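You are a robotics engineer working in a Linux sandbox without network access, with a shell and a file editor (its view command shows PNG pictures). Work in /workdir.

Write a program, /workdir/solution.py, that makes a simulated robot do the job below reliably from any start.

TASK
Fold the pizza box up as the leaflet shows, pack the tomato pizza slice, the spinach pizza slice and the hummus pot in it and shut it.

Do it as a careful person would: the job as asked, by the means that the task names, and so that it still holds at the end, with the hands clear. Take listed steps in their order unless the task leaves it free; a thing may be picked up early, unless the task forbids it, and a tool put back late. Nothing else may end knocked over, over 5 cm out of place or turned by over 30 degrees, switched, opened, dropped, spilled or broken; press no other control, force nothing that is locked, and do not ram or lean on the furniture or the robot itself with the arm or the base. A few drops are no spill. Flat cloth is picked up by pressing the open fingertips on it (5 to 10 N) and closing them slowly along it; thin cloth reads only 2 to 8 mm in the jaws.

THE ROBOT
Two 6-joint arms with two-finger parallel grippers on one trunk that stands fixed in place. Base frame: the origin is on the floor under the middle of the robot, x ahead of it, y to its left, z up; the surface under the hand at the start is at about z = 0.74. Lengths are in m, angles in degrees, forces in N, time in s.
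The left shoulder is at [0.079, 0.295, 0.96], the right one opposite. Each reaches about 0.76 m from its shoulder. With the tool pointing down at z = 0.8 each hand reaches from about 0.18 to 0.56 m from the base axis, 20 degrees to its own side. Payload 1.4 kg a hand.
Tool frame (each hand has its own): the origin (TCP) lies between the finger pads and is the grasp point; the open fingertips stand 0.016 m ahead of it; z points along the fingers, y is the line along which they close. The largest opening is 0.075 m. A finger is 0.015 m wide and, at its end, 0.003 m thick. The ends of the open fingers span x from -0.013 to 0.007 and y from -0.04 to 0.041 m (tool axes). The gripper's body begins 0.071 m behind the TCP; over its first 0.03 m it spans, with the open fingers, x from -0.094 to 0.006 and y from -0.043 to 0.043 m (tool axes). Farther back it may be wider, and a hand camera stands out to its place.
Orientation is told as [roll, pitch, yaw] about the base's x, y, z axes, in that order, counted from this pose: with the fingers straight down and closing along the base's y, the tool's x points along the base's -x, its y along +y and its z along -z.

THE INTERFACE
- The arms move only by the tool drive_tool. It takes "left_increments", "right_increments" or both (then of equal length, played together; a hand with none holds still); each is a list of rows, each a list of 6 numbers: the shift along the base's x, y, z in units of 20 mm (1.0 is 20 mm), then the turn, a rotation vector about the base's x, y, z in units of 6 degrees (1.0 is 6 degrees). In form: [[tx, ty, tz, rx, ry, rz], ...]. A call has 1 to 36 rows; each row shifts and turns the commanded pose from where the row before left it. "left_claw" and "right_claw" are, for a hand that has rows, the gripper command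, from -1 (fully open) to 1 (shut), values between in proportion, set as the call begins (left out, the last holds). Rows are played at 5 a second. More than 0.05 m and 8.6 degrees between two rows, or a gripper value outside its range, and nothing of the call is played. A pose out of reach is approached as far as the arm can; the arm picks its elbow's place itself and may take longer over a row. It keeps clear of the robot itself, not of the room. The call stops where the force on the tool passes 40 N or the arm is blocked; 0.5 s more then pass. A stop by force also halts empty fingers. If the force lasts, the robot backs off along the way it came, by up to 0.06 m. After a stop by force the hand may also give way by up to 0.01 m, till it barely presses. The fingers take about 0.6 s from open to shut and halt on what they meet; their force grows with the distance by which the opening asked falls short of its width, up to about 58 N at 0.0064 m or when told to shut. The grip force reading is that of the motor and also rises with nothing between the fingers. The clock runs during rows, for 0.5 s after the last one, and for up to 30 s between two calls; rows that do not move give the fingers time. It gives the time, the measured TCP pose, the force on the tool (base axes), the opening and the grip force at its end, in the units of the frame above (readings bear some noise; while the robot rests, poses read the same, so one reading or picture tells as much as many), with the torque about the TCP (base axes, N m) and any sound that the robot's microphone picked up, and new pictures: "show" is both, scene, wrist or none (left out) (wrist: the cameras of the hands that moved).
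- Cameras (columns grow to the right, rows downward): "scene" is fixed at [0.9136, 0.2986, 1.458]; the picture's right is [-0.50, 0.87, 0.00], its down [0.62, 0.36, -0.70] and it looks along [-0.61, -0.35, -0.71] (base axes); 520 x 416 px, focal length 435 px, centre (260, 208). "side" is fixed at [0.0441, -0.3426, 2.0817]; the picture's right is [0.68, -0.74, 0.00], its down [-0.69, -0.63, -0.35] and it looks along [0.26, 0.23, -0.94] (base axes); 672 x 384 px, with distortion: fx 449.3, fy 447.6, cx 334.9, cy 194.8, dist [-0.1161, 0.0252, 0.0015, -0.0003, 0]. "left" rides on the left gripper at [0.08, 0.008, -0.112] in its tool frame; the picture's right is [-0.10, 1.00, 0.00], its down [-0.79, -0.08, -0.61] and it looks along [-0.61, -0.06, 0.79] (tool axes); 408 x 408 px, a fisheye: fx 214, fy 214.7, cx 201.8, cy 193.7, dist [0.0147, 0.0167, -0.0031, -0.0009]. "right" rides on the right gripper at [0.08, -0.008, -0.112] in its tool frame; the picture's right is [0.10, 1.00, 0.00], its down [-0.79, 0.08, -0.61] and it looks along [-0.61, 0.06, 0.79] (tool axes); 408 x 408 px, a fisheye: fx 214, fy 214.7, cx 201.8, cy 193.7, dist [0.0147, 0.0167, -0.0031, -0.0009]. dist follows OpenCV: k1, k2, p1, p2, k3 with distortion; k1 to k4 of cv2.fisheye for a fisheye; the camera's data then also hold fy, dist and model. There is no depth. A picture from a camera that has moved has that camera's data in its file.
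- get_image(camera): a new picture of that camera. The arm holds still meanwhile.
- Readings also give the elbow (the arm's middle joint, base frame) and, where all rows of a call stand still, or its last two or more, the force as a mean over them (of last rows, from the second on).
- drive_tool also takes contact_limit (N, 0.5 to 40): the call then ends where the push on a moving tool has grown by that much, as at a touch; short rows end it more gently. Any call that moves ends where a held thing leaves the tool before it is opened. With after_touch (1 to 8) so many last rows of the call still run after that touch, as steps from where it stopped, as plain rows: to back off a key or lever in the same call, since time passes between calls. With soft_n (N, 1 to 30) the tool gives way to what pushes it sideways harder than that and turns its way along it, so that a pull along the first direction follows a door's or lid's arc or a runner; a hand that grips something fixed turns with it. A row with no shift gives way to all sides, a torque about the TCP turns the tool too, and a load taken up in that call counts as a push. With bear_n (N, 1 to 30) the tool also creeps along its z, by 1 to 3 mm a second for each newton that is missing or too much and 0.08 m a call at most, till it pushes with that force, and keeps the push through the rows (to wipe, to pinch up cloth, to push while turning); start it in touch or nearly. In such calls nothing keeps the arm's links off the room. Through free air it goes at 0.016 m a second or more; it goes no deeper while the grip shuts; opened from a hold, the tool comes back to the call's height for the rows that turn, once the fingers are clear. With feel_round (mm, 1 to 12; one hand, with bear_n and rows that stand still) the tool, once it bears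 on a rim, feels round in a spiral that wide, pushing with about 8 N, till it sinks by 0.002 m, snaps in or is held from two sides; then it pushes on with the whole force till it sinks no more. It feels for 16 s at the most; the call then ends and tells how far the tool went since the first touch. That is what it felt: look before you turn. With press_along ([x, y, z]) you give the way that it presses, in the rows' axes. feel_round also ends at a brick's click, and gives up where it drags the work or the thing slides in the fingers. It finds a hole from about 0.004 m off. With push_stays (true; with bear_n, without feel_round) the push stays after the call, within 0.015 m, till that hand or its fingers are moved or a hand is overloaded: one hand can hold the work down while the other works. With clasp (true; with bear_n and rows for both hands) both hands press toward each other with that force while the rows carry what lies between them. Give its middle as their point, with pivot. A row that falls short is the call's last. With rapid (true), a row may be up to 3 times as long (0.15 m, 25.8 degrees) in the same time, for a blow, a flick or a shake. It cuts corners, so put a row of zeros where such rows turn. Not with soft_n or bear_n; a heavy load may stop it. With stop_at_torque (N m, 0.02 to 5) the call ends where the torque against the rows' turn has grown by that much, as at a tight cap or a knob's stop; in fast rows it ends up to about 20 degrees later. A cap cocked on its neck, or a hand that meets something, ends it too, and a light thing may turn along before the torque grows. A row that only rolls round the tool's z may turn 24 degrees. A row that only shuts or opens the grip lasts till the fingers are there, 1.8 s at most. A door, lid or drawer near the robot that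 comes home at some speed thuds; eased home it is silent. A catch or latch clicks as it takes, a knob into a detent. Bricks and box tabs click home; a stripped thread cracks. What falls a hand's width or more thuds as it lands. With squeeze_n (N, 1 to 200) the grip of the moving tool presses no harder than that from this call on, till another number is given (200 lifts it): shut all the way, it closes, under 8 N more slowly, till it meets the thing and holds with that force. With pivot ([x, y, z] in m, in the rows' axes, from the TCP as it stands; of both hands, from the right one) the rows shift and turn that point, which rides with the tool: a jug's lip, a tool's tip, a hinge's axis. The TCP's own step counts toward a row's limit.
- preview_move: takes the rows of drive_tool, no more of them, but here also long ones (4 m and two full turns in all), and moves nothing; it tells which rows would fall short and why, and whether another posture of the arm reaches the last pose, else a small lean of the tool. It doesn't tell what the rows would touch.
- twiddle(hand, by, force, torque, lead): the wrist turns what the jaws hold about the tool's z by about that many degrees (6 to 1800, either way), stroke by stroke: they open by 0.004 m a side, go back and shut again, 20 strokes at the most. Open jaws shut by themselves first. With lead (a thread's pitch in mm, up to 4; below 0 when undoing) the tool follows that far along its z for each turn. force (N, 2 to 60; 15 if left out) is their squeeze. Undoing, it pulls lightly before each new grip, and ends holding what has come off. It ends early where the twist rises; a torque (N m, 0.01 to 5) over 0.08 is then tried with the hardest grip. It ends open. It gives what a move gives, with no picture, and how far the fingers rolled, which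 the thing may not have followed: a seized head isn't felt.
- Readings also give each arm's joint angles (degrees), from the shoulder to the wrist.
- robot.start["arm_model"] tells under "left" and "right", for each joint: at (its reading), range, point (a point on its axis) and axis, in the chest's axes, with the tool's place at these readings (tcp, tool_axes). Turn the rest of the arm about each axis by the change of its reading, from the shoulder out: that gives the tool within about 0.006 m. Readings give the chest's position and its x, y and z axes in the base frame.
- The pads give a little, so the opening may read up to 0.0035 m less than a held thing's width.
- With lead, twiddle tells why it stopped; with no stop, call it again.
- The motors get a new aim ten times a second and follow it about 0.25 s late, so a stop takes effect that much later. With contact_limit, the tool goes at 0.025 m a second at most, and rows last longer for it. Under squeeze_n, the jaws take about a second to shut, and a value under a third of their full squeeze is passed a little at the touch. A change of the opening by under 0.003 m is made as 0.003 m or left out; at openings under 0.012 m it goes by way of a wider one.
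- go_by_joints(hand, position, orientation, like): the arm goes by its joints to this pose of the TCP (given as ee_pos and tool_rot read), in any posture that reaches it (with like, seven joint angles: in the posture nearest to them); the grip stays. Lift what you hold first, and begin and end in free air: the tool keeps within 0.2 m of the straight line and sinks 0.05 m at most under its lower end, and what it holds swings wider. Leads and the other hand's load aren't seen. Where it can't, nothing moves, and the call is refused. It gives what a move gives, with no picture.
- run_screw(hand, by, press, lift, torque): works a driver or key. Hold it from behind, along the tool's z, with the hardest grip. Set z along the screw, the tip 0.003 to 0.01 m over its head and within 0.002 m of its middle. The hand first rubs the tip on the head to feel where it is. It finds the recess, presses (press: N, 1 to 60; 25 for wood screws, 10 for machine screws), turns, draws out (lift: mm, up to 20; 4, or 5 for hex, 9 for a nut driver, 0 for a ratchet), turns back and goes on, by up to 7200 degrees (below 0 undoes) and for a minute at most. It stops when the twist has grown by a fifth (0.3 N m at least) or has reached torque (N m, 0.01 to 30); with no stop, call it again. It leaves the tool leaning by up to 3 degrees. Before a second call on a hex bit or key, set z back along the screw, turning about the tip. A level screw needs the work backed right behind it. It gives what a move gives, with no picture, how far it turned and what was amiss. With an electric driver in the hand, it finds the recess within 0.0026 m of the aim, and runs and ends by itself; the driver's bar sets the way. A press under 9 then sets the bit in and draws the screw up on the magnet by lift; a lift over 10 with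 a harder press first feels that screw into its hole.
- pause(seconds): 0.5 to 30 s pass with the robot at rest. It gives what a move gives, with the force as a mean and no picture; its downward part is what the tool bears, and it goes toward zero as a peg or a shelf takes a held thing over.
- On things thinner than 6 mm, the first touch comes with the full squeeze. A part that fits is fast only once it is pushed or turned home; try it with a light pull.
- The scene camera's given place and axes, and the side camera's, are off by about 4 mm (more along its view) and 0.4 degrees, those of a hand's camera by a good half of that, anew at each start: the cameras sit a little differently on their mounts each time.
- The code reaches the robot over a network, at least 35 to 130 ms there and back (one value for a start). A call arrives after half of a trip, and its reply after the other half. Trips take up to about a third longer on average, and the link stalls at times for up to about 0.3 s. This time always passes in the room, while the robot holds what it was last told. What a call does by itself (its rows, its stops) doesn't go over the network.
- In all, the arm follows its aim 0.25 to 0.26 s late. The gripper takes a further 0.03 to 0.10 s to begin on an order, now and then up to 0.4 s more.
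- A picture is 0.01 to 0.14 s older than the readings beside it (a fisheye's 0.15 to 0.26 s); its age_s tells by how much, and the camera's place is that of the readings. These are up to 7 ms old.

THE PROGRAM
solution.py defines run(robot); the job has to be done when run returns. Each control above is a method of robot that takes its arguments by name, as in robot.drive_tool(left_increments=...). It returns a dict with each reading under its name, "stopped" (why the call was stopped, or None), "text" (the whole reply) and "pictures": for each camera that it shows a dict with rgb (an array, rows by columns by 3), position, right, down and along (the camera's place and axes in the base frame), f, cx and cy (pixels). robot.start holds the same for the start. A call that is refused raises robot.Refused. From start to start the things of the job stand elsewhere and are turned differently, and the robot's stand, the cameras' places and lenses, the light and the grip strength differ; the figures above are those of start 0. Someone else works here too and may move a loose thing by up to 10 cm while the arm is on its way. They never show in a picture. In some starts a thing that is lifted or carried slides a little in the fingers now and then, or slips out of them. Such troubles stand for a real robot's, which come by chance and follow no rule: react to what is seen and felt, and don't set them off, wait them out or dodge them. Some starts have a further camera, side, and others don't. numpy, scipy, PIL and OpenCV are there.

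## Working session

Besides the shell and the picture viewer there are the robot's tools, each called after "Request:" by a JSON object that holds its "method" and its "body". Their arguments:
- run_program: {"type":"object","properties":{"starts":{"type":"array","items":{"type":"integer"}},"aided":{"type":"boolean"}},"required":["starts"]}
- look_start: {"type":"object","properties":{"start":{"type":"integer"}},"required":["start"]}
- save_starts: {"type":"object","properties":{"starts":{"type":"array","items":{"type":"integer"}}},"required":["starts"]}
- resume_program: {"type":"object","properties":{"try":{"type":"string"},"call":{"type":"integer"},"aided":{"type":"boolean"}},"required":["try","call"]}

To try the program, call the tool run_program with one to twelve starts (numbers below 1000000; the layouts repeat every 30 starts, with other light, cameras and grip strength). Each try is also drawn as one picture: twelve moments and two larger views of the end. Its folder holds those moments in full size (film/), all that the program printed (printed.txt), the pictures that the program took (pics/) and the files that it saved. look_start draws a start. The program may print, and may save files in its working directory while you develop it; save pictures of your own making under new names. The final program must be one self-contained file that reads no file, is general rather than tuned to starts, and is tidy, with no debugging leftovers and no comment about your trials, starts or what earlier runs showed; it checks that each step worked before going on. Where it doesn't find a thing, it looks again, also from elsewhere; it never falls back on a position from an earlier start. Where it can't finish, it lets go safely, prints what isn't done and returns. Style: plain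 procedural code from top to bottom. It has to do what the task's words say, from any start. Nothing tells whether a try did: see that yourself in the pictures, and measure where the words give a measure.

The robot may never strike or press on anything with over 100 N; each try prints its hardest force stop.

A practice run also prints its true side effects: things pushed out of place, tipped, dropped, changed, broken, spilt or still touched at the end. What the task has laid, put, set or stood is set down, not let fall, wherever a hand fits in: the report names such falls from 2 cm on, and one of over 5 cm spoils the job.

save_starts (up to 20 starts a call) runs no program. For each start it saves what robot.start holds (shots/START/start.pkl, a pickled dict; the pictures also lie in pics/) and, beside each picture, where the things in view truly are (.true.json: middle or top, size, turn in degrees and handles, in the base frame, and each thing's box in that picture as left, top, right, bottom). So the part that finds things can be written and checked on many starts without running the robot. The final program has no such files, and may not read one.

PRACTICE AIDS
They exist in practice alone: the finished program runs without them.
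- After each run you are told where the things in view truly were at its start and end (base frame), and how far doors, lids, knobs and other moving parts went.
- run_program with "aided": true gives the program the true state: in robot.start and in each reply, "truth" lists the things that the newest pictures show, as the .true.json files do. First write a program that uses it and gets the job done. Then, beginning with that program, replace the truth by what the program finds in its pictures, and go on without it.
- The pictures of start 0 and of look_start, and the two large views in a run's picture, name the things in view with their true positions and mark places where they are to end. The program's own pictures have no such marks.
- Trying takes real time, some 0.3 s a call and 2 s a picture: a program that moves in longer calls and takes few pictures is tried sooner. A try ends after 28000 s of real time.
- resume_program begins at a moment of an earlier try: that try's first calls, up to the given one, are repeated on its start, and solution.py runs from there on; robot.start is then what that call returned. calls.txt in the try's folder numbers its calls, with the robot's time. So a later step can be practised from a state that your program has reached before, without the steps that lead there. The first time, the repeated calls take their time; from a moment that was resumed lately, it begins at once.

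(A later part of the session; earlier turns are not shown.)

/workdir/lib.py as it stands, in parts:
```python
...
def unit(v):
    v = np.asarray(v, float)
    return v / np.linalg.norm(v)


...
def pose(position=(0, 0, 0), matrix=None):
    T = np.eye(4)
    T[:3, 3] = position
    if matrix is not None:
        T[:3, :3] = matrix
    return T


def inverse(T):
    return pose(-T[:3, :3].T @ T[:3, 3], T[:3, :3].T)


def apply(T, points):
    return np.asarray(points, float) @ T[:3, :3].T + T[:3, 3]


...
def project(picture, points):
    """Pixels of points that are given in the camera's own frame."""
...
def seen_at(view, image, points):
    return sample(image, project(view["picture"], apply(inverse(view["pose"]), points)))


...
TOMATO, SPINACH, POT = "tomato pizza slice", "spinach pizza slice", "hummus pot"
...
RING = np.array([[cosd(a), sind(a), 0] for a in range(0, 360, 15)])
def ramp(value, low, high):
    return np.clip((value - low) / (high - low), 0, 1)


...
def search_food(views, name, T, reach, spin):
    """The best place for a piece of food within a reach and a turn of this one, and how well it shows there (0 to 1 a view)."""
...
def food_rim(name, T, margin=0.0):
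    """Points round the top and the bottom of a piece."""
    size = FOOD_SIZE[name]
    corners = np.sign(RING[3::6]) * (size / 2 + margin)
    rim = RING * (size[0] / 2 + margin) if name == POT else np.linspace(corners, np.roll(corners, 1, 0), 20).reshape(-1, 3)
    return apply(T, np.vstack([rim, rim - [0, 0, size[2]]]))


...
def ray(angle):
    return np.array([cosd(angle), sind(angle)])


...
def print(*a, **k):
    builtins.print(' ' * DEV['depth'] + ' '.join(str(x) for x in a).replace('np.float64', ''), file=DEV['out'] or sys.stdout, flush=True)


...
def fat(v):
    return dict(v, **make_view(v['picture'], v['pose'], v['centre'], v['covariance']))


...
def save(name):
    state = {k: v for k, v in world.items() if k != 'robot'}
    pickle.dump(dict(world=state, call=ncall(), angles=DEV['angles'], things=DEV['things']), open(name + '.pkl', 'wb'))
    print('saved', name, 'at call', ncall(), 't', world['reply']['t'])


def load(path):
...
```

```bash
cd /workdir && cat src/f_fold.py
```

```text
from e_place import *


# ---------------------------------------------------------------- folding the box

SIDES, WINGS = ("near side", "far side"), ("far wing", "near wing")
EARS = ("far back ear", "near back ear", "near front ear", "far front ear")
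LATCHED = {"top": 82.0, "inner": 97.0, **dict.fromkeys(("front", *SIDES, *EARS[2:]), 89.5)}
STARTED = 9                                            # degrees from which a finger can push a panel up by its edge


def ray(angle):
    return np.array([cosd(angle), sind(angle)])


def sprung_back(angle):
    return max(0.0, 0.64 * (angle - 17))


def crease_frame(name, along):
    """In the box's frame: x runs out over the flat panel and y along its crease. Also the panel's length and width (mm)."""
    _, point, axis, outline = PANELS[name]
    C = pose(point + np.abs(axis) * along / 1000, np.stack([np.cross([0, 0, 1.0], axis), -axis, [0, 0, 1]], 1))
    length, width = np.ptp(outline @ C[:2, :2], axis=0) * 1000
    return C, length - 2.8 * (name == "inner"), width


def first_lift(name, along):
    """Start a flat panel: pinch it from its crease to its edge, and roll the hand over the finger on the crease."""
    C, length, _ = crease_frame(name, along)
    axes = turn(2.3 * C[:3, 1]) @ facing(90 * abs(C[0, 0]))
    inner, wide = -np.sign(axes[:, 1] @ C[:3, 0]), length + 13

    def at(z, jaws=wide):
        return spot(apply(C, mm(-2, 0, z + 1.3)) * 1000, axes, (0, inner * jaws / 2, 16))

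    approach("right", at(25), jaws=wide, squeeze_n=200)
    look("right")
    move("right", at(8), step=0.01)
    settle("right", at(8))
    move("right", at(0), step=0.003, push=(0, 0, 0))
    follow("right", [at(0)] * 3, (0, 0, -12))
    follow("right", [at(0, wide - 11 * min(1, k / 4)) for k in range(7)], (0, 0, -12), jaws=0, squeeze_n=9)
    T = true_pose("right")
    follow("right", [T] * 4, (0, 0, -24))
    follow("right", [T] * 2, (0, 0, -24), jaws=0, squeeze_n=17)
    T = inverse(world["box"]) @ true_pose("right")
    pivot, angle = apply(T, mm(0, inner * opening("right") / 2, 16)) * 1000, 0
    while angle < 42 and opening("right") > 0.6 * length:
        finger = (0, inner * opening("right") / 2, 16)
        follow("right", [spot(pivot, turn(-C[:3, 1] * (angle + k)) @ T[:3, :3], finger) for k in (2, 4, 6)],
               (0, 0, -24 + 0.3 * max(0, angle - 12)), finger)
        angle += 6
    world["angles"][name] += sprung_back(angle - 6 * (opening("right") < 0.6 * length))
    world["play"][name] = 1.0
    T = true_pose("right")
    follow("right", [T] * 3 + [raised(T, z) for z in (2, 4, 6)], jaws=opening("right") + 8, squeeze_n=200)
    play({"right": [world["right"]["command"]] * 2}, {"right": WIDEST})
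    move("right", T @ pose([0, 0, -0.045]), at(70))


def sweep(name, along, axes, top):
    """With the outer finger, push a started panel over to an angle from which it springs back to where it belongs."""
    C, length, width = crease_frame(name, along)
    finger = (7 * (abs(axes[2, 0]) > 0.1), np.sign(axes[:, 1] @ C[:3, 0]) * WIDEST / 2, 16)
    axes, start, bias = turn(4 * C[:3, 1]) @ axes, world["angles"][name], 0.0
    edge = length * ray(start) + 1.3 * ray(start - 90)
    lap = min(14.0, edge[1])                           # how far the fingertip reaches down past the edge
    grip = min(3.8, 1.5 + 2.5 * cosd(start))

    def at(out, up):
        return spot(apply(C, mm(out + bias, 0, up)) * 1000, axes, finger)

    def here():
        return apply(inverse(C), where("right", finger) / 1000)[::2] * 1000 - [bias, 0]

    def state():
        """The panel's angle as the fingertip tells it, and how far from the crease that bears on it."""
        out, up = here()
        if out > 1.3:
            return np.degrees(np.arctan2(up + lap, out) + 1.3 / length), np.clip(up if out < 8 else length, length - lap - 6, length - lap)
        return np.degrees(np.arctan2(up, out) + 1.3 / np.hypot(out, up)), np.hypot(out, up)

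    def place(angle, lever):
        return 1.3 * ray(angle - 90) + (length * ray(angle) - [0, lap] if angle < 90 else lever * ray(angle))

    def force(angle, lever, extra):
        moment = 0.88 * width * ramp(angle - start, -4, 17 + 0.56 * start) + 150 * (name in SIDES) * ramp(angle, 133, 142)
        if angle >= 90:
            return (moment / lever + extra) * ray(angle + 90) - ray(angle) * np.clip(1 + 0.4 * (lever - length + 10), 0.5, 3)
        inward = max(moment / length / max(sind(angle), 0.85), grip * (angle < 60)) + extra * sind(angle)
        return np.array([-1, np.clip(((moment / length + extra) / inward - sind(angle)) / max(cosd(angle), 0.5), -0.3, 0.3)]) * inward

    def go(places, forces, fade):
        follow("right", [at(*p) for p in places], np.array(forces) @ C[:3, [0, 2]].T, finger, fade=fade)

    touch = edge - [0, lap]
    approach("right", at(edge[0] + 9, 70), jaws=WIDEST, squeeze_n=200)
    look("right")
    move("right", at(*touch + [9, 1]), step=0.01)
    settle("right", at(*touch + [9, 0]), 2)
    expect(name, start, 90)
    go([touch + [max(0, 9 - 3 * k), 0] for k in range(8)], [(-grip * ramp(k, 2, 5), 0) for k in range(8)], 1)
    if start < 35:
        bias = np.clip(here()[0] - edge[0], -6, 3)
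    extra = 0.8
    for _ in range(40):
        angle, lever = state()
        if angle > top - 2 or extra > 4.4:
            break
        step = np.clip(0.6 * (top - angle), 4, 11)
        angles = angle + step * np.array([0.33, 0.67, 1])
        go([place(a, lever) for a in angles], [force(a, lever, extra) for a in angles], 2)
        extra = np.clip(0.95 * extra + 0.07 * (0.8 * step - state()[0] + angle), -2, 4.5)
    angle, lever = state()
    angles = np.linspace(angle, max(sprung_back(angle) - 2, 60), 7)[1:]
    go([place(a, lever) for a in angles], [force(a, lever, 0) * share for a, share in zip(angles, np.linspace(0.6, 0, 6))], 1)
    (out, up), bias = place(angles[-1], lever), 0.0
    move("right", at(out + 12, up + 6), at(out + 14, 90), step=0.01)
    expect(name, sprung_back(angle), 25)


def raise_side(name, stage, lifts, hold, tilt):
    if world["angles"][name] < 84 or min(world["angles"][panel] for panel in lifts) < STARTED:
        place_box(stage)
    for panel in lifts:
        if world["angles"][panel] < STARTED:
            park("left")
            first_lift(panel, 0)
    if STARTED <= world["angles"][name] < 84:
        approach("right", spot((-110 if "near" in name else 110, -100, 110), facing(90, 28)))
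        press_down("left", *hold, facing(0, -35, tilt), 25)
        sweep(name, -35, facing(90, 28), 155 if world["angles"][name] < 60 else 162)
        for end in ("front", "back"):
            expect(name.replace("side", end + " ear"), -20, 25)
        look("right")
        let_up("left")
    return world["angles"][name] >= 84 and min(world["angles"][panel] for panel in lifts) >= STARTED


def raise_near_side():
    return raise_side("near side", "start", ["near side"], (0, 60), 12)


def raise_far_side():
    return raise_side("far side", "sides", ["far side", "inner"], (-45, 50), 0)


def twist_ear(name):
    """Pinch an ear from above and turn it in about its crease."""
    out, ahead = 1 if "far" in name else -1, 1 if "front" in name else -1
    lever, side = 44 if out > 0 else 33, PANELS[name][0]

    def at(angle, z, aside=0.0):
        way = ahead * (90 + out * angle)
        return spot((out * (91.5 + aside) + lever * cosd(way), ahead * 78.3 + lever * sind(way), z), facing(way - 180 * (out > 0)))

    start = next((a for a in np.arange(max(world["angles"][name], -25), 90, 3) if joint_room("right", at(a, 60)) > 4), 90)
    aside = 36 * cosd(world["angles"][side]) + lever * sind(start - world["angles"][name]) / max(cosd(start), 0.5)
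    approach("right", at(start, 68, aside), jaws=50, squeeze_n=200)
    look("right")
    move("right", at(start, 32, aside), step=0.01)
    settle("right", at(start, 31, aside), 2)
    expect(name, start, 90)
    follow("right", [at(start, 31, aside * share) for share in (1, 1, 1, 0.7, 0.4, 0, 0)], jaws=0, squeeze_n=16)
    for a, b in ((start, 110), (110, 162), (162, 92)):
        follow("right", [at(angle, 31) for angle in np.linspace(a, b, int(abs(b - a) / 7) + 2)[1:]])
    follow("right", [at(92, 31)] * 3, jaws=20, squeeze_n=200)
    move("right", at(92, 100))
    expect(name, 84, 25)
    look("right", shift=0.005)


def fold_ears():
    place_box("ears")
    approach("right", spot((0, -130, 120), facing(45)))
    press_down("left", 55, 172, facing(0, -42), 16)
    for name in EARS:
        if world["angles"][name] < 74:
            twist_ear(name)
    approach("right", spot((-10, -35, 110), facing(0, 17)))
    let_up("left")
    world["angles"].update(inner=10.0, top=-2.0)
    return min(world["angles"][name] for name in EARS) >= 74


def wall_top(angle):
    """Where the front wall's upper crease is (v, z) at this angle of the wall."""
    return np.array([81.5, 1.3]) + 49.1 * ray(angle)


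def front_bend():
    """How far the inner wall is turned over against the front wall."""
    return world["angles"]["top"] + world["angles"]["inner"]


def expect_front(wall, bend):
    for name, angle in (("front", wall), ("top", bend / 2), ("inner", bend / 2)):
        expect(name, angle, 20)


def scoop():
    """Get the fingertips under the inner wall's edge and lift the whole front of the blank."""
    def at(v, z):
        return spot((-10, v, z), facing(0, -30))

    approach("left", at(196, 30), jaws=0, squeeze_n=200)
    look("left")
    move("left", at(196, 5), step=0.008)
    settle("left", at(196, 3), 2)
    expect_front(38, 22)
    for way in ([(196, 3, 0, 0), (183, 2.5, -1, 0), (179, 15, -1.5, 0), (174, 29, -2, 0), (168, 39.5, -2.3, 0)],
                [(168, 39.5, -2, 0), (152, 56, -2.5, 0), (130, 70, -2.5, 0), (105, 79, -2.5, -0.5), (85, 81, -2.5, -1)]):
        extra = np.zeros(3)
        for rows in stretches(way, 4):
            extra = steer("left", [at(*row[:2]) for row in rows], np.c_[np.zeros(4), rows[:, 2:]], extra=extra)
    follow("left", [at(*row) for row in np.linspace((95, 84), (150, 100), 5)])
    move("left", spot((-30, 120, 125), facing(0, -5, 15)))
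    look("left", "right")


def prebend(short):
    """Clamp the inner wall and the wall's top, so many mm short of the front wall, and bend them over against that."""
    def at(wall, slope, back=0):
        return spot((-10 - 0.27 * back, *(wall_top(wall) + (short + back) * ray(slope))), facing(0, slope - 90, 15))

    def now():
        return world["angles"]["front"], world["angles"]["front"] + front_bend()

    approach("left", at(*now(), 70), jaws=36, squeeze_n=200)
    look("left")
    wall, slope = now()
    move("left", at(wall, slope), step=0.01)
    settle("left", at(wall, slope))
    expect_front(23, 70)
    peek("left", "in")
    follow("left", [at(wall, slope)] * 5, jaws=0)
    peek("left", "clamped")
    way = [(wall, slope, 2), (0.6 * wall, 0.6 * slope + 40, 6), (0.25 * wall, 100, 9), (2, 112, 11), (2, 117, 12), (12, 108, 3), (27, 98, -1)]
    for rows in stretches(way, 5):
        if where("left")[2] < wall_top(wall)[1] + short + 16:
            follow("left", [at(*row[:2]) for row in rows], [(0, *(row[2] * ray(row[0] - 90))) for row in rows])
            peek("left", f"{rows[-1, :2]}")
    stay("left", 3, jaws=36)
    move("left", true_pose("left") @ pose([0, 0, -0.07]), spot((-30, 120, 125), facing(0, -5, 15)))
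    look("left", "right")


def roll():
    """With the outer finger, stand the front wall up; with the other, turn the inner wall down and squeeze it home."""
    def at(v, z, lean, jaws):
        return spot((-10, v, z), facing(0, -lean, 15), (0, jaws / 2, 16))

    def behind(wall):
        return wall_top(wall) - 11 * ray(wall) + (1.3 + 8 * sind(max(0, 50 - wall))) * ray(wall - 90)

    def astride(bend):
        """One fingertip behind the standing wall, the other on the inner wall: place, lean, opening and the push needed."""
        v, z = wall_top(88) + 6.8 * ray(88 + min(0.72 * bend, 92)) + 33 * ray(88 + bend) + 1.3 * ray(bend)
        low, load = min(z, np.interp(bend, [60, 110], [38, 33])), ramp(bend - bent, 0, 55)
        return 85, low, np.degrees(np.arctan2(z - low, 85 - v)), np.hypot(z - low, 85 - v), 3.2 * load - 4.4, -6 * load

    start, bent = world["angles"]["front"], min(front_bend(), 85)
    first = astride(max(bent - 12, 50))
    approach("left", at(*behind(start) + [55, 58], 40, WIDEST), jaws=WIDEST, squeeze_n=200)
    look("left")
    move("left", at(*behind(start) + [10, -2], 40, WIDEST), step=0.01)
    expect_front(50, 95)
    way = [(*behind(start) + [10, -2], 40, WIDEST, 0, 0)]
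    way += [(*behind(wall), np.interp(wall, [start, 88], [40, first[2]]), WIDEST, *ray(wall + 90) * np.interp(wall, [start, 75, 88], [0.5, 4, 4.4]))
            for wall in np.linspace(start, 88, 6)[1:]]
    way += [(*first[:3], jaws, *first[4:]) for jaws in np.linspace(WIDEST, first[3], 4)[1:]]
    way += [astride(bend) for bend in np.linspace(max(bent - 12, 50), 128, 6)[1:]] + [(85, z, 0, 36, -1, -7) for z in (20, 11, 10)]
    extra = np.zeros(3)
    for rows in stretches(way, 4):
        finger = (0, rows[-1, 3] / 2, 16)
        extra = 0.7 * steer("left", [at(*row[:4]) for row in rows], np.c_[np.zeros(4), rows[:, 4:]], finger, extra, 0.35, jaws=rows[-1, 3])
        peek("left", f"{rows[-1, :4].round()}", finger)
        if where("left", finger)[2] > rows[-1, 1] + 16:
            break
    height = where("left")[2]
    for squeeze in (15, 26, 36, 46, 58):
        if height < 25 and opening("left") > 11:
            follow("left", [spot((-10, 76, height), facing(tilt=15))] * 6, jaws=0, squeeze_n=squeeze)
            peek("left", f"squeeze {squeeze}")
    home = height < 25 and 5 < opening("left") < 11
    for squeeze in (26, 20, 15, 11) if home else ():
        follow("left", [spot((-10, 77, where("left")[2]), facing(tilt=15))] * 5, (0, 0, -13), jaws=0, squeeze_n=squeeze)
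        peek("left", f"ease {squeeze}")
    stay("left", 4, jaws=36 if home else WIDEST, squeeze_n=200)
    move("left", raised(true_pose("left"), 75) @ pose([0, 0, -0.015]))
    return home


def seat():
    """Press the front wall's top down so that the tabs go into their slots."""
    def at(z):
        return spot((0, 78, z), facing(-90, -8))

    approach("left", at(95), jaws=60, squeeze_n=200)
    look("left")
    move("left", at(61), step=0.01)
    settle("left", at(60))
    move("left", at(54), step=0.003, push=(0, 0, 0))
    for press in (7, 14, 21):
        follow("left", [at(53)] * 4, (0, 0, -press))
        peek("left", f"press {press}")
    let_up("left", 110)
    look("left")


def fold_front():
    if front_bend() < 165:
        place_box("front")
        approach("left", spot((0, 190, 110), facing(0, -30)))
        press_down("right", -10, -35, facing(0, 17), 22)
        if world["angles"]["front"] < 15:
            scoop()
        short = 3.5
        for _ in range(3):
            before = front_bend()
            if before < 58 and world["angles"]["front"] + before > 30:
                prebend(short)
                short += 3 if front_bend() < before + 10 else -2.5
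        world["heard"] = ""
        if front_bend() >= 50 and roll():
            world["angles"].update(LATCHED)
            world["doubts"] = {}
        else:
            look("left", "right")
        let_up("right")
    if front_bend() >= 165:
        park("right")
        seat()
    if world["heard"].count("click") >= 2:
        world["angles"].update(LATCHED)
        world["play"].update(dict.fromkeys(LATCHED, 0.05))
    return front_bend() >= 165 and world["heard"].count("click") >= 2


def raise_lid_parts():
    place_box("lid")
    for name, along in (("far wing", -220), ("near wing", -220), ("flap", 0)):
        if world["angles"][name] < STARTED:
            park("left")
            first_lift(name, along)
    approach("right", spot((60, -260, 110), facing(90, 12)))
    press_down("left", 0, -58, facing(0, -20, 8), 23)
    for name, pull in zip(WINGS, (2.5, -2.5)):
        if STARTED <= world["angles"][name] < 84:
            brace("left", (pull, 0, -23))
            sweep(name, -187, facing(90, 12), 165)
            look("right")
    if STARTED <= world["angles"]["flap"] < 32:
        brace("left", (0, -2, -23))
        sweep("flap", 0, facing(), 100)
        look("right")
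    let_up("left")
    return min(world["angles"][name] for name in WINGS) >= 84 and world["angles"]["flap"] >= 32


def raise_back():
    """Take the lid by its flap and swing it up, taut, so that the back wall folds; then bend the flap in."""
    crease = (0, 0, 30)

    def at(angle, lean, back=0):
        return spot((-20, -81.5 - 202.7 * cosd(angle), 1.3 + 202.7 * sind(angle)), facing(0, lean, 30), (0, 0, 30 + back))

    start = world["angles"]["back"] + 0.76 * world["angles"]["lid"]
    lean = np.interp(start, [0, 45], [15, -5])
    approach("right", at(start, lean, 80), 105 + 3 * start, jaws=66, squeeze_n=200)
    look("right")
    move("right", at(start, lean, 2), step=0.01)
    settle("right", at(start, lean, 1), 2)
    follow("right", [at(start, lean)] * 8, jaws=0, squeeze_n=30)
    for name, angle in (("back", 40), ("lid", 2), ("flap", 45)):
        expect(name, angle, 15)
    way = [(start, lean, 4, 0)] + [row for row in [(20, 8, 4, 0.6), (45, -2, 4, 0.9), (70, -12, 4, 1)] if row[0] > start + 5]
    for rows in stretches(way + [(97, -22, 4, 1.2), (97, -22, 4, 1.2), (70, -28, 2, 0), (48, -52, 2, -1), (48, -25, 1, -0.5), (48, -5, 0, 0)], 9):
        if opening("right") > 1.2:
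            follow("right", [at(*row[:2]) for row in rows], [(0, *(pull * ray(180 - a) + lift * ray(90 - a))) for a, _, pull, lift in rows], crease)
    stay("right", 3, jaws=60, squeeze_n=200)
    move("right", true_pose("right") @ pose([0, 0, -0.06]))
    look("right")


def stand_back():
    place_box("lid")
    press_down("left", 0, -10, facing(0, -27, 8), 18)
    raise_back()
    let_up("left")
    return world["angles"]["back"] >= 28
```

```bash
cd /workdir && cat src/h_shut.py src/i_main.py src/dev.py; cat tmp/fold.txt tmp/o.sh tmp/ed.py tmp/show.py
```

```text
from g_pack import *


# ---------------------------------------------------------------- shutting the lid

def lid_point(back, lid, out):
    """Where (v, z) a point of the lid's outer face is, so many mm from its crease."""
    return np.array([-81.5, 1.3]) + 49.3 * ray(180 - back) + out * ray(180 - back - lid) + 1.3 * ray(270 - back - lid)


def flap_edge(lid, flap):
    return lid_point(90, lid, 153.4) + 40.3 * ray(90 - lid - flap)


def on_lid(v, z, lean, jaws=WIDEST):
    """The right hand with its forward fingertip at a place over the box's middle."""
    return spot((0, v, z), facing(0, lean), (0, jaws / 2 + 2, 16))


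def astride_lid(lid):
    """One fingertip on the lid, the other behind the back wall."""
    return on_lid(*lid_point(90, lid, 78), 100 - lid)


def before_box(v, z, lean):
    return spot((0, v, z), facing(0, -lean, 8), (0, -2, 16))


def lower_lid():
    """With the left hand against the front wall, push the back wall up from behind and the lid over."""
    back, lid = world["angles"]["back"], world["angles"]["lid"]
    approach("left", before_box(115, 60, 33), jaws=0, squeeze_n=200)
    look("left")
    move("left", before_box(92, 38, 33), before_box(84, 38, 33), step=0.006)
    way = [(-246, 87, 26, 0, 0, 0), (-214, 131, 33, 0, 0.3, 0.3), (-166, 164, 38, 0, 0.4, 0.2), (-122, 181, 40, 0, 0.5, 0.1)]
    if back + lid > 62:
        way = [(*lid_point(back, lid, 110) - (25, 0), 42, 0, 0, 0)]
    way += [(*lid_point(70, lid + 5, 70), 42, 0, 0.8, -0.5), (*lid_point(72, lid + 5, 70), 45, WIDEST, 1, 0)]
    way += [(*lid_point(90, angle, 70), lean, WIDEST, *2.3 * ray(-angle - 14))
            for angle, lean in ((14, 46), (30, 46), (45, 44), (56, 42)) if angle > min(lid + 8, 50)]
    way += [(*lid_point(90, angle, 78), 100 - angle, WIDEST, 0.8, -2) for angle in (60, 68)]
    approach("right", on_lid(way[0][0] - 26, 205, 15, 0), 225, jaws=0, squeeze_n=200)
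    look("right")
    move("right", on_lid(way[0][0] - 19, way[0][1] + 40, way[0][2] - 6, 0), on_lid(*way[0][:4]))
    for name, angle in (("back", 90), ("lid", 68)):
        expect(name, angle, 30)
    for rows in stretches(way, 6):
        brace("left", (0, -0.3 - 0.5 * rows[-1, 4], 0))
        follow("right", [on_lid(*row[:4]) for row in rows], np.c_[np.zeros(6), rows[:, 4:]], (0, rows[-1, 3] / 2, 16), jaws=rows[-1, 3])
        peek("right", f"{rows[-1].round()}", (0, rows[-1, 3] / 2 + 2, 16))
    stay("left", 3)
    move("left", before_box(105, 40, 33), before_box(135, 75, 15), step=0.01)
    look("left", shift=0.008)


def tuck():
    """Bend the flap in with the left hand while the right one, holding against that, presses the lid down."""
    finger, start = (0, WIDEST / 2 + 2, 16), min(world["angles"]["flap"], 80)
    way = [(68, flap, 16) for flap in np.linspace(start, 112, 8)] + [(68, 112, 14), (71, 110, 10), (74, 107, 2), (77, 105, -6), (80, 102, -13)]
    move("left", before_box(*flap_edge(68, start) + (8, -16), 10), step=0.01)
    left = right = np.zeros(3)
    hooked = where("right", finger)[1] - lid_point(90, 68, 78)[0]
    for rows in stretches(way, 3):
        lid, flap, lap = rows[-1]
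        force = 4.4 * ramp(flap, start - 5, start + 54)
        slid = where("right", finger)[1] - lid_point(90, rows[0, 0], 78)[0] - hooked
        places = [flap_edge(a, b) - c * ray(a + b - 90) + (slid, 0) for a, b, c in rows]
        left = steer("left", [before_box(*place, 10) for place in places], [(0, -force, 0)] * 3, (0, -2, 16), left * [1, 1, 0.5], 0.35)
        push = (0, force - left[1] - 0.8, -2.2 - force * (0.3 + 0.6 * (lid > 72)))
        right = steer("right", [pose(hooked / 1000 * world["box"][:3, 1]) @ astride_lid(a) for a in rows[:, 0]], [push] * 3, finger, right * [1, 0.5, 1], 0.35)
        peek("left", f"{rows[-1].round()} want {places[-1]}", (0, -2, 16))
        peek("right", f"  want {lid_point(90, lid, 78)}", finger)
    for share in (0.6, 0.3, 0):
        brace("left", (0, -share * force, 0))
        lean_on("right", wrench(true_pose("right"), finger, (0, share * force, -4)))
    move("left", before_box(110, 75, 10), before_box(125, 120, 10), step=0.01)
    peek("right", "left off", finger)
    for lid, press in ((85, 5), (88, 6), (90, 7)):
        follow("right", [astride_lid(lid)] * 4, (0, 0.5, -press), finger)
        peek("right", f"press {press}", finger)
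    stay("right", 4)
    move("right", pose(mm(0, -8, 4) @ world["box"][:3, :3].T) @ true_pose("right"), lifted(true_pose("right"), 150), step=0.01)
    for name in ("back", "lid", "flap"):
        expect(name, 90, 15)


def is_shut():
    return world["angles"]["back"] > 82 and world["angles"]["back"] + world["angles"]["lid"] > 175 and world["angles"]["flap"] > 75


def shut_lid():
    if not is_shut():
        place_box("shut")
        lower_lid()
        tuck()
        park("right")
        move("left", spot((-40, 110, 150), facing(0, -15, 10)), jaws=WIDEST)
        look("left", "right", shift=0.01)
    return is_shut()
from h_shut import *


# ---------------------------------------------------------------- the job

def clear_hands():
    """Let go of the box, and take both hands up and away."""
    for hand in HANDS:
        stay(hand, 4, jaws=opening(hand) + 12 if opening(hand) > 1 else None, squeeze_n=200)
    for hand in sorted(HANDS, key=lambda hand: -true_pose(hand)[2, 3]):
        if where(hand)[2] < 200:
            move(hand, true_pose(hand) @ pose([0, 0, -0.04]))
        park(hand)
    for hand in HANDS:
        if world[hand]["adrift"]:
            restart_command(hand)


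def look_all_round():
    """See how the box stands, from one place after another."""
    for x, y in ((0.3, 0.12), (0.36, 0.04), (0.26, 0.2)):
        move("left", over_table(x, y, 0.98, 15), jaws=WIDEST, step=0.03)
        try:
            look("left", "right", *world["cameras"], shift=0.15)
            return
        except Halted:
            pass
    raise NotDone("the box was lost from sight")


def until_done(step, failure, tries=4):
    """A step does what is still missing of it, and tells whether it is then seen to be done."""
    for _ in range(tries):
        try:
            if step():
                return
        except Halted:
            clear_hands()
            look_all_round()
    raise NotDone(failure)


def run(robot):
    start_arms(robot)
    try:
        survey()
        until_done(raise_near_side, "the near side wall is not up")
        until_done(raise_far_side, "the far side wall is not up")
        until_done(fold_ears, "the ears are not folded in")
        until_done(fold_front, "the front wall is not rolled over and latched")
        until_done(raise_lid_parts, "the lid's wings and flap are not up")
        until_done(stand_back, "the back wall is not up")
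        for name in 2 * list(PLACES):
            until_done(lambda: pack(name), f"the {name} is not packed", 6)
        until_done(shut_lid, "the lid is not shut")
    except (NotDone, Halted, robot.Refused) as trouble:
        print("Not done:", trouble)
    clear_hands()
# ================================================================ development only
import pickle, builtins, time, traceback, functools, copy, sys
np.set_printoptions(suppress=True, linewidth=200, precision=1)
TRUE = {'pizza box right side': 'near side', 'pizza box left side': 'far side', 'pizza box right front ear': 'near front ear',
        'pizza box left front ear': 'far front ear', 'pizza box right back ear': 'near back ear', 'pizza box left back ear': 'far back ear',
        'pizza box front wall': 'front', 'pizza box wall top': 'top', 'pizza box inner wall': 'inner', 'pizza box back wall': 'back',
        'pizza box lid': 'lid', 'pizza box lid flap': 'flap', 'pizza box right lid wing': 'near wing', 'pizza box left lid wing': 'far wing'}
DEV = {'angles': {}, 'things': {}, 'log': [], 'base': 0, 'shown': {}, 'out': None, 'peek': 0, 'depth': 0}


def print(*a, **k):
    builtins.print(' ' * DEV['depth'] + ' '.join(str(x) for x in a).replace('np.float64', ''), file=DEV['out'] or sys.stdout, flush=True)


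def abbr(k):
    return ''.join(w[0] for w in k.split()) if ' ' in k else k


def take_truth(reply):
    for t in reply.get('truth', []):
        if t['name'] in TRUE:
            DEV['angles'][TRUE[t['name']]] = t['now']
        else:
            DEV['things'][t['name']] = t


def true_box():
    b = DEV['things'].get('pizza box')
    return None if b is None else pose([*b['centre'][:2], 0.74], turn([0, 0, b['yaw'] - 180]))


class Spy:
    def __init__(self, robot):
        self.robot, self.start, self.Refused = robot, robot.start, robot.Refused

    def __getattr__(self, name):
        def call(**k):
            reply = getattr(self.robot, name)(**k)
            take_truth(reply)
            if reply.get('stopped'):
                print('STOPPED', reply['stopped'][:90])
            for l in reply.get('text', '').split('\n'):
                if 'reach' in l or l.startswith('heard'):
                    print('NOTE', l[:170])
            return reply
        return call


def ncall():
    return DEV['base'] + DEV['robot']._n - 1


def changes():
    out = {}
    for k, v in DEV['angles'].items():
        if abs(v - DEV['shown'].get(k, 0)) > 1.9:
            DEV['shown'][k] = v
            out[abbr(k)] = round(v)
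    return str(out).replace("'", '') if out else ''


def slim(view):
    return {k: copy.copy(v) for k, v in view.items() if k not in ('light', 'free', 'shade', 'brown')}


def fat(v):
    return dict(v, **make_view(v['picture'], v['pose'], v['centre'], v['covariance']))


def box_error():
    B = true_box()
    if B is None:
        return ''
    E = inverse(B) @ world['box']
    t = DEV['things']['pizza box']
    return f"box {t['centre'][:2]} {(t['yaw']) % 360 - 180:.0f} err {(E[:2, 3] * 1000).round(0)} {heading(E):.1f}" + (f" tilt {t['tilt']}" if t['tilt'] > 1 else '')


_look = look


def look(*cameras, **k):
    before = {h: true_pose(h) for h in HANDS}
    prior = dict(box=world['box'], angles=dict(world['angles']), doubts=dict(world['doubts']), play=dict(world['play']), cameras=dict(world['cameras']))
    DEV['given'] = []
    views = _look(*cameras, **k)
    off = {abbr(n): f"{world['angles'][n]:.0f}/{v:.0f}" for n, v in DEV['angles'].items() if abs(world['angles'][n] - v) > 4 and n not in ('top', 'inner')}
    bend = DEV['angles'].get('top', 0) + DEV['angles'].get('inner', 0)
    if DEV['angles'] and abs(bend - front_bend()) > 4:
        off['bend'] = f"{front_bend():.0f}/{bend:.0f}"
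    corr = ' '.join(str((pose_error(true_pose(h), before[h])[:3] * 1000).round(0)) for h in cameras if h in HANDS)
    seen = changes() if DEV['angles'] else str({abbr(n): round(v) for n, v in world['angles'].items() if abs(v - prior['angles'][n]) > 2 or n in prior['doubts']}).replace("'", '')
    print(f"look#{len(DEV['log'])} {','.join(cameras)} {world['share']:.2f} corr {corr} {box_error()} {seen}", 'OFF ' + str(off).replace("'", '') if off else '')
    DEV['log'].append(dict(views=[slim(v) for v in views], given=DEV['given'], prior=prior, box=world['box'], angles=dict(world['angles']), true_box=true_box(),
                           true_angles=dict(DEV['angles']), things=copy.deepcopy(DEV['things']), call=ncall(), kw=k))
    return views


_choose = choose_station


def choose_station(stage):
    B = _choose(stage)
    if B is not world['box']:
        print(f"station {stage} {B[0, 3]:.3f} {B[1, 3]:.3f} {heading(B):.0f} cost {station_cost(stage, B, obstacles(), np.inf):.0f}, here {station_cost(stage, world['box'], obstacles(), np.inf):.0f}")
    return B


_take_view = take_view


def take_view(camera, *a, **k):
    view = _take_view(camera, *a, **k)
    DEV.setdefault('given', []).append(slim(view))
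    return view


_find_food = find_food


def find_food(name, views, near=None, reach=0.34):
    keep = []
    global search_food
    plain = search_food
    def spy(*a):
        keep.append(plain(*a)); return keep[-1]
    search_food = spy
    try:
        ok = _find_food(name, views) if near is None else _find_food(name, views, near, reach)
    finally:
        search_food = plain
    T, score = keep[-1]
    t = DEV['things'].get(name)
    err = '' if t is None else f"err {((T[:2, 3] - t['centre'][:2]) * 1000).round(0)}" + ('' if name == POT else f" {(heading(T) - t['yaw'] + 180) % 360 - 180:.0f}")
    if not ok or score < 0.65 or near is None or t and name != POT and abs((heading(T) - t['yaw'] + 180) % 360 - 180) > 90:
        print(f"food#{len(DEV.setdefault('food', []))} {name[:6]} {score:.2f} {'' if ok else 'MISSED'} {err}")
    DEV.setdefault('food', []).append(dict(name=name, views=[slim(v) for v in views], near=near, T=T, score=score, true=copy.deepcopy(t), box=world['box']))
    return ok


def food_truth():
    B = true_box()
    out = []
    for n in FOOD_SIZE:
        t = DEV['things'].get(n)
        if t:
            p = apply(inverse(B), t['centre']) * 1000
            out.append(f"{n[0]} {p.round(0)} {(t['yaw'] - heading(B)) % 180:.0f}" + (f" tilt {t['tilt']}" if t['tilt'] else ''))
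    return ' | '.join(out)


def peek(hand, tag='', at=TIP):
    if DEV['peek']:
        world['robot'].get_image(camera='scene' if DEV['peek'] > 1 else hand)
    r = world['reply']
    print(f"{tag} {hand[0]} at {where(hand, at).round(1)} F {(world[hand]['push'][:3] @ world['box'][:3, :3]).round(1)} w {opening(hand):.1f}/{r[hand + '_grasp_force']:.0f} {changes()}")


def save(name):
    state = {k: v for k, v in world.items() if k != 'robot'}
    pickle.dump(dict(world=state, call=ncall(), angles=DEV['angles'], things=DEV['things']), open(name + '.pkl', 'wb'))
    print('saved', name, 'at call', ncall(), 't', world['reply']['t'])


def load(path):
    s = pickle.load(open('/workdir/runs/' + path + '.pkl', 'rb'))
    robot = world['robot']
    world.update(s['world'])
    for h in HANDS:
        world[h].setdefault('adrift', False)
    world.setdefault('packed', {})
    world.update(robot=robot, reply=robot.start)
    DEV.update(base=s['call'], angles=s['angles'], things=s['things'], shown=dict(s['angles']))


def traced(f, keep):
    @functools.wraps(f)
    def g(*a, **k):
        args = ' '.join(str(x) for x in a if isinstance(x, (str, int)))
        print('>', f.__name__, args)
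        DEV['depth'] += 1
        try:
            result = f(*a, **k)
        except Exception as e:
            print('!', type(e).__name__, e)
            raise
        finally:
            DEV['depth'] -= 1
        if keep:
            n = DEV['count'] = DEV.get('count', 0) + 1
            save(f'{n:02d}_' + (f.__name__ + '_' + args).strip('_').replace(' ', '_'))
        return result
    return g


for _n in 'survey raise_near_side raise_far_side fold_ears fold_front raise_lid_parts stand_back pack shut_lid'.split():
    if _n in globals():
        globals()[_n] = traced(globals()[_n], True)
for _n in 'clear_hands carry_box slide_blank first_lift press_down sweep twist_ear scoop prebend roll seat raise_back fetch lower_lid tuck pick put draw_in'.split():
    if _n in globals():
        globals()[_n] = traced(globals()[_n], False)


def dev_run(robot):
    DEV.update(out=open('out.txt', 'w'), robot=robot)
    t0 = time.time()
    take_truth(robot.start)
    start_arms(Spy(robot))
    try:
        script()
    except BaseException:
        print(traceback.format_exc()[-1500:])
    finally:
        print(f'end: call {ncall()} t {world["reply"]["t"]} real {time.time() - t0:.0f} s cpu {time.process_time():.0f} s')
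        pickle.dump(DEV['log'], open('log.pkl', 'wb'))
        pickle.dump(DEV.get('food', []), open('food.pkl', 'wb'))
survey()
for step in (raise_near_side, raise_far_side, fold_ears, fold_front, raise_lid_parts, stand_back):
    until_done(step, step.__name__, 2)
#!/bin/bash
# o.sh RUN_START [from] [to] [width]
d=$(ls -d /workdir/runs/*$1 | tail -1); sed -n "${2:-1},${3:-400}p" $d/out.txt | sed -E -e 's/ +/ /g' -e 's/\[ /[/g' -e 's/ \]/]/g' -e 's/\. / /g' -e 's/\.\]/]/g' -e 's/ box \[[^]]*\] -?[0-9]+//' | cut -c1-${4:-170}
def sub(path, old, new, count=1):
    path='/workdir/src/'+path if '/' not in path else path
    s=open(path).read()
    assert old in s, (path, old[:70])
    open(path,'w').write(s.replace(old,new,count))
def cut(path, start, end, new):
    path='/workdir/src/'+path
    s=open(path).read()
    a=s.index(start); b=s.index(end,a) if end else len(s)
    open(path,'w').write(s[:a]+new+s[b:])
"""show.py RUN k1 k2 ... : pictures of logged looks with the fitted (green) and true (red) edges"""
import sys; sys.path.insert(0,'/workdir')
from lib import *
from PIL import Image
def draw(v, box, angles, true=None, scale=2):
    im=cv2.resize(v['picture']['rgb'],None,fx=scale,fy=scale,interpolation=cv2.INTER_CUBIC).copy()
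    for A,col in ((true,(255,0,0)),(angles,(0,255,0))):
        if A is None: continue
        _,_,px,_,_,bare=visible_edges(v,placed_panels(box,A),EDGES)
        for p in px: cv2.circle(im,tuple(((p+.5)*scale-.5).round().astype(int).tolist()),1,col,-1)
    return im
def sheet(ims, cols=3, size=560):
    W=Image.new('RGB',(size*min(cols,len(ims)),size*((len(ims)+cols-1)//cols)))
    for k,i in enumerate(ims):
        i=Image.fromarray(i); i.thumbnail((size,size),Image.LANCZOS); W.paste(i,(size*(k%cols),size*(k//cols)))
    W.save('/workdir/tmp/m.png')
if __name__=='__main__':
    ims=[]
    for a in sys.argv[1:]:
        if '_' in a: L=pickle.load(open(f'/workdir/runs/{a}/log.pkl','rb')); continue
        l=L[int(a)]
        for v in l['views']: ims.append(draw(v,l['box'],l['angles'],{**l['angles'],**l['true_angles']}))
    sheet(ims)
```

```bash
cd /workdir && cat tmp/pot.py; ls runs | tail -12; ls runs/082_start14; tmp/o.sh _start14 | tail -40
```

```text
import sys; sys.path.insert(0,'/workdir')
from lib import *
import json, glob
from PIL import Image
def dataset():
    S=pickle.load(open('/workdir/tmp/views.pkl','rb')); out=[]
    for s,(V,tr) in S.items():
        for c,v in V.items():
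            if c!='right': out.append((f'{s}{c[:2]}',make_view(v['picture'],v['pose'],v['centre'],v['covariance']),np.array(tr[POT]['centre'][:2])))
    for k in (610,616,618,622,624):
        p=json.load(open(f'/workdir/runs/080_start14/pics/{k}_left.json')); p['rgb']=np.array(Image.open(f'/workdir/runs/080_start14/pics/{k}_left.png').convert('RGB'))
        out.append((f'c{k}',make_view(p,camera_pose(p),None,None),np.array([.589,.051])))
    for f in sorted(glob.glob('/workdir/runs/*/food.pkl')):
        for k,l in enumerate(pickle.load(open(f,'rb'))):
            if l['name']==POT and l['true']:
                for v in l['views'][:1]: out.append((f"{f.split('/')[-2]}#{k}",fat(v),np.array(l['true']['centre'][:2])))
    return out
def crop(v,xy,half=0.045):
    X,Y=np.meshgrid(*[np.linspace(-half,half,72)]*2)
    return seen_at(v,v['picture']['rgb'],np.stack([X+xy[0],Y+xy[1],X*0+.761],-1))
def evaluate(scorer,D,show=True):
    res=[]
    for tag,v,xy in D:
        rough,fine=scorer(v,POT,.007),scorer(v,POT,.004)
        c=[best_places(fine,T,.008,.002,[0])[0] for _,T in best_places(rough,pose([.5,.12,.761]),.34,.008,[0],5)]
        t=best_places(fine,pose([*xy,.761]),.03 if tag[0]=='c' else .012,.002,[0])[0]
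        f=max([x for x in c if np.linalg.norm(x[1][:2,3]-xy)>.06],key=lambda x:x[0])
        res.append((t[0],f[0],tag,v,t[1][:2,3],f[1][:2,3]))
    T,F=np.array([r[:2] for r in res]).T
    print('true',np.sort(T).astype(float).round(2).tolist()[::3]); print('false',np.sort(F)[::-1][:20].astype(float).round(2).tolist()); print('wrong',sum((F>T)&(F>.5)), 'close',[(r[2],round(float(r[0]),2)) for r in res if r[2][0]=='c' or '#' in r[2] and r[0]<.6])
    if show:
        def lab(im,x): im=im.copy(); cv2.putText(im,x,(1,10),0,.35,(0,0,255),1); return im
        a=[lab(crop(r[3],r[4]),f'{r[2][-5:]} {r[0]:.2f}') for r in sorted(res,key=lambda r:r[0])[:42]]
        b=[lab(crop(r[3],r[5]),f'{r[2][-5:]} {r[1]:.2f}') for r in sorted(res,key=lambda r:-r[1])[:14]]
        Image.fromarray(np.vstack([np.hstack(a[:14]),np.hstack(a[14:28]),np.hstack(a[28:]),np.hstack(b)])).resize((1512,432)).save('/workdir/tmp/m.png')
if __name__=='__main__':
    evaluate(pot_scorer,dataset())
072_start14
072_start7
073_start7
074_start14
075_start14
076_start14
077_start14
078_start14
079_start14
080_start14
081_start14
082_start14
01_pack_tomato_pizza_slice.pkl
02_pack_spinach_pizza_slice.pkl
03_pack_hummus_pot.pkl
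04_pack_hummus_pot.pkl
calls.txt
film
film.png
food.pkl
log.pkl
out.txt
pics
printed.txt
solution.py
 food#69 hummus 0.30 MISSED err [-11 10]
 food#70 hummus 0.30 MISSED err [-11 10]
 food#71 hummus 1.03 err [-4 4]
 grip 14.9 [585.5 55.2] -30 27
 > pick hummus pot 27
 food#74 hummus 0.29 MISSED err [-11 10]
 food#75 hummus 0.29 MISSED err [-11 10]
 food#76 hummus 1.04 err [-5 1]
 grip 14.8 [584.2 52.5] -30 27
 > pick hummus pot 27
 food#79 hummus 0.34 MISSED err [-10 9]
 food#80 hummus 0.34 MISSED err [-10 9]
 food#81 hummus 1.04 err [-4 4]
 grip 14.9 [585.5 55.2] -30 27
 > pick hummus pot 27
 food#84 hummus 0.26 MISSED err [-11 8]
 food#85 hummus 0.26 MISSED err [-11 8]
 food#86 hummus 1.05 err [-4 4]
 grip 14.9 [585.5 55.2] -30 27
 > pick hummus pot 27
 food#89 hummus 0.30 MISSED err [-10 6]
 food#90 hummus 0.30 MISSED err [-10 6]
 food#91 hummus 1.03 err [-4 4]
 food#92 hummus 1.03 err [-4 4]
 look#5 left 0.88 corr [-1 1 5] err [-2 3] -0.6 
 t [-26.2 -39.3] -90
 s [-29.8 24] -88
saved 04_pack_hummus_pot at call 834 t 1450.7
Traceback (most recent call last):
 File "solution.py", line 2229, in dev_run
 script()
 ~~~~~~^^
 File "solution.py", line 2243, in script
 until_done(lambda: pack(name), name, 2)
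 ~~~~~~~~~~^^^^^^^^^^^^^^^^^^^^^^^^^^^^^
 File "solution.py", line 1999, in until_done
 raise NotDone(failure)
<run_path>.NotDone: hummus pot

end: call 834 t 1450.7 real 248 s cpu 20 s
```

```bash
cd /workdir && cat > tmp/pv.py <<'EOF'
import sys; sys.path.insert(0,'/workdir')
from lib import *
from PIL import Image
L=pickle.load(open(f'/workdir/runs/{sys.argv[1]}/food.pkl','rb'))
ims=[]
for k in map(int,sys.argv[2:]):
    l=L[k]; v=fat(l['views'][0]); im=cv2.resize(v['picture']['rgb'],None,fx=2,fy=2,interpolation=cv2.INTER_CUBIC).copy()
    px=project(v['picture'],apply(inverse(v['pose']),food_rim(l['name'],l['T'])))
    for p in px: cv2.circle(im,tuple(((p+.5)*2-.5).round().astype(int).tolist()),1,(0,255,0),-1)
    c=((px.mean(0)+.5)*2).astype(int); r=170
    y=v['shade'][...,1]-v['shade'][...,2]
    ch=cv2.cvtColor(cv2.resize(np.clip(y*500,0,255).astype(np.uint8),None,fx=2,fy=2),cv2.COLOR_GRAY2RGB)
    pad=lambda i: np.pad(i,((r,r),(r,r),(0,0)))[c[1]:c[1]+2*r,c[0]:c[0]+2*r]
    ims.append(np.vstack([pad(im),pad(ch)])); print(k,l['name'],round(l['score'],2),l['T'][:3,3]*1000,l['true'] and l['true']['centre'], v['pose'][:3,3]*1000)
Image.fromarray(np.hstack(ims)).save('/workdir/tmp/m.png')
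EOF
python3 tmp/pv.py 082_start14 72 73 74 76
```

```text
72 hummus pot 1.0 [587.7  51.2 761. ] [0.589, 0.051, 0.75] [486.1 121.5 879.3]
73 hummus pot 0.85 [584.7  54.2 761. ] [0.589, 0.051, 0.75] [486.7 120.  850.2]
74 hummus pot 0.29 [578.2  61.  761. ] [0.589, 0.051, 0.75] [483.6 122.6 818. ]
76 hummus pot 1.04 [584.2  52.5 761. ] [0.589, 0.051, 0.75] [ 251.3  357.  1054.3]
```

View /workdir/tmp/m.png

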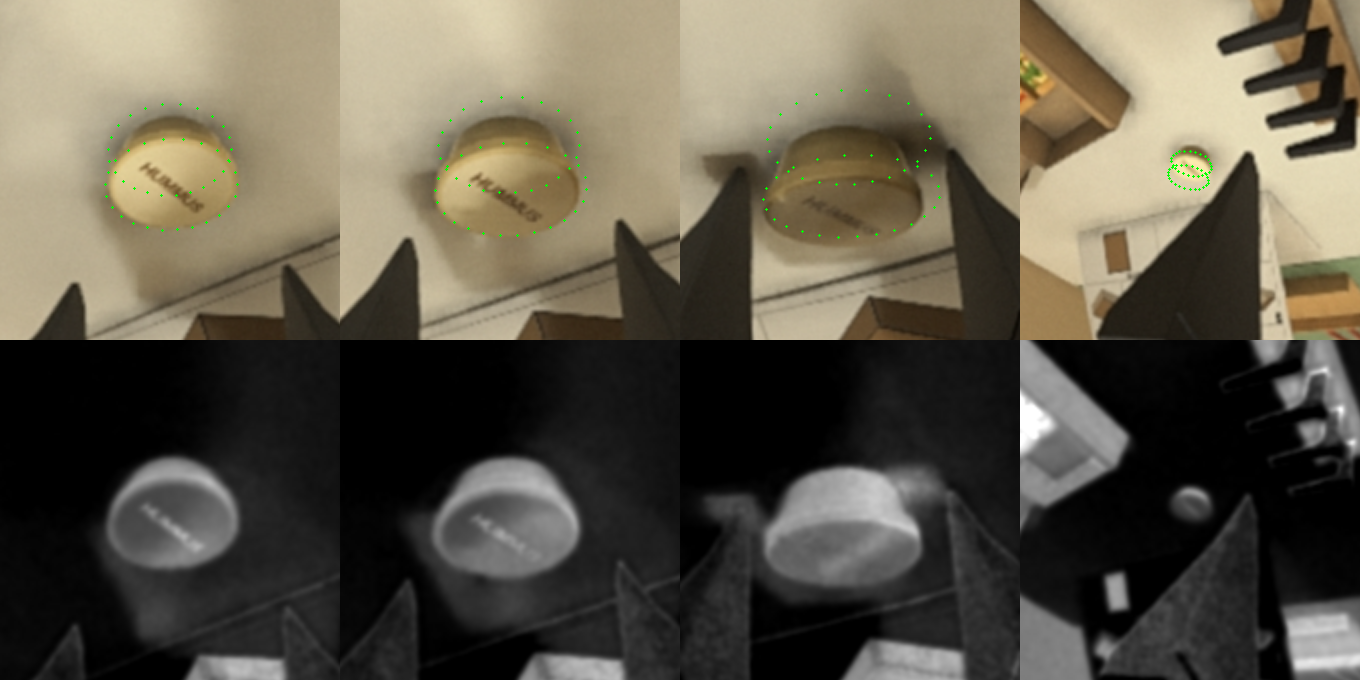

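```bash
cd /workdir && cat > tmp/pot2.py <<'EOF'
import sys; sys.path.insert(0,'/workdir'); sys.path.insert(0,'/workdir/tmp')
from pot import *
import lib
def pot_tracker(view, name, gap):
    yellow = view["shade"][..., 1] - view["shade"][..., 2]
    colour = np.dstack([yellow, 0.25 * view["shade"][..., :2].mean(2)])
    cream = ramp(yellow, 0.0, 0.06) * ramp(-yellow, -0.5, -0.4) * ramp(view["shade"][..., 1] - view["shade"][..., 0], -0.24, -0.18)

    def score(places, R):
        def at(image, points):
            return seen_at(view, image, places + points @ R.T)
        near = RING[RING @ R.T @ unit((view["pose"][:3, 3] - places.mean((0, 1))) * [1, 1, 0]) > 0.6]
        within, beyond = (np.vstack([RING * (0.026 + d), near * (BASE + d) - [0, 0, 0.021]]) for d in (-gap, gap))
        rim = ramp(np.linalg.norm(at(colour, within) - at(colour, beyond), axis=2), 0.02, 0.1)
        even = ramp(-np.median(np.abs(at(yellow, within[:len(RING)]) - at(yellow, RING * 0.013)), 1), -0.09, -0.045)
        return rim.mean(1) * even * at(cream, RING * 0.018).mean(1)
    return score
BASE=0.021
if __name__=='__main__':
    D=[]
    for f in sorted(glob.glob('/workdir/runs/*/food.pkl')):
        for k,l in enumerate(pickle.load(open(f,'rb'))):
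            if l['name']==POT and l['true'] and l['views'][0]['pose'][2,3]<0.9: D.append((f"{f.split('/')[-2][:3]}#{k}",fat(l['views'][0]),np.array(l['true']['centre'][:2])))
    lib.pot_scorer=pot_tracker
    ims=[]
    for tag,v,xy in D[::2][:14]:
        T,s=lib.search_food([v],POT,pose([*xy,.761]),.024,15)
        fs=[lib.search_food([v],POT,pose([*(xy+.08*ray(a)),.761]),.024,15)[1] for a in range(0,360,60)]
        print(tag,round(v['pose'][2,3]*1000),round(s,2),(T[:2,3]-xy)*1000,np.round(fs,2).tolist())
        im=cv2.resize(v['picture']['rgb'],None,fx=2,fy=2,interpolation=cv2.INTER_CUBIC).copy()
        px=project(v['picture'],apply(inverse(v['pose']),apply(T,np.vstack([RING*.026,RING*BASE-[0,0,.021]]))))
        for p in px: cv2.circle(im,tuple(((p+.5)*2-.5).round().astype(int).tolist()),1,(0,255,0),-1)
        c=((px.mean(0)+.5)*2).astype(int); r=110
        ims.append(np.pad(im,((r,r),(r,r),(0,0)))[c[1]:c[1]+2*r,c[0]:c[0]+2*r])
    Image.fromarray(np.hstack(ims[:6])).save('/workdir/tmp/m.png')
EOF
python3 tmp/pot2.py
```

```text
082#9 882 1.0 [ 4.2 -1.5] [0.4699999988079071, 0.1599999964237213, 0.17000000178813934, 0.25999999046325684, 0.10000000149011612, 0.3799999952316284]
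082#11 818 0.97 [-4.   4.5] [0.6100000143051147, 0.27000001072883606, 0.30000001192092896, 0.15000000596046448, 0.3199999928474426, 0.44999998807907104]
082#14 877 1.0 [-3.   2.8] [0.5699999928474426, 0.17000000178813934, 0.17000000178813934, 0.25, 0.10999999940395355, 0.3799999952316284]
082#16 818 0.94 [-6.8  8.8] [0.5799999833106995, 0.3799999952316284, 0.36000001430511475, 0.2199999988079071, 0.41999998688697815, 0.4099999964237213]
082#19 875 1.0 [-8.8  5.2] [0.5299999713897705, 0.28999999165534973, 0.17000000178813934, 0.23999999463558197, 0.10000000149011612, 0.3700000047683716]
082#21 819 0.93 [-5.5  7.2] [0.5400000214576721, 0.3700000047683716, 0.36000001430511475, 0.23000000417232513, 0.33000001311302185, 0.3799999952316284]
082#24 883 1.0 [-4.5  4. ] [0.49000000953674316, 0.2199999988079071, 0.1599999964237213, 0.28999999165534973, 0.14000000059604645, 0.4099999964237213]
082#26 818 0.94 [-4.   6.5] [0.5699999928474426, 0.3799999952316284, 0.3499999940395355, 0.20000000298023224, 0.30000001192092896, 0.4099999964237213]
082#29 878 1.0 [-5.8  3.2] [0.5199999809265137, 0.1599999964237213, 0.1599999964237213, 0.25999999046325684, 0.10000000149011612, 0.4099999964237213]
082#31 818 0.92 [-9.   8.8] [0.5699999928474426, 0.4099999964237213, 0.3799999952316284, 0.25, 0.3799999952316284, 0.4099999964237213]
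082#34 878 1.0 [-3.8  4. ] [0.5199999809265137, 0.25, 0.17000000178813934, 0.28999999165534973, 0.10999999940395355, 0.41999998688697815]
082#36 818 0.93 [-4.8  7.2] [0.550000011920929, 0.3700000047683716, 0.3199999928474426, 0.1899999976158142, 0.27000001072883606, 0.4099999964237213]
082#39 877 1.0 [-5.2  2.5] [0.5199999809265137, 0.18000000715255737, 0.1599999964237213, 0.25, 0.10000000149011612, 0.4000000059604645]
082#41 818 0.92 [-6.   6.7] [0.550000011920929, 0.4099999964237213, 0.3400000035762787, 0.2199999988079071, 0.4000000059604645, 0.38999998569488525]
```

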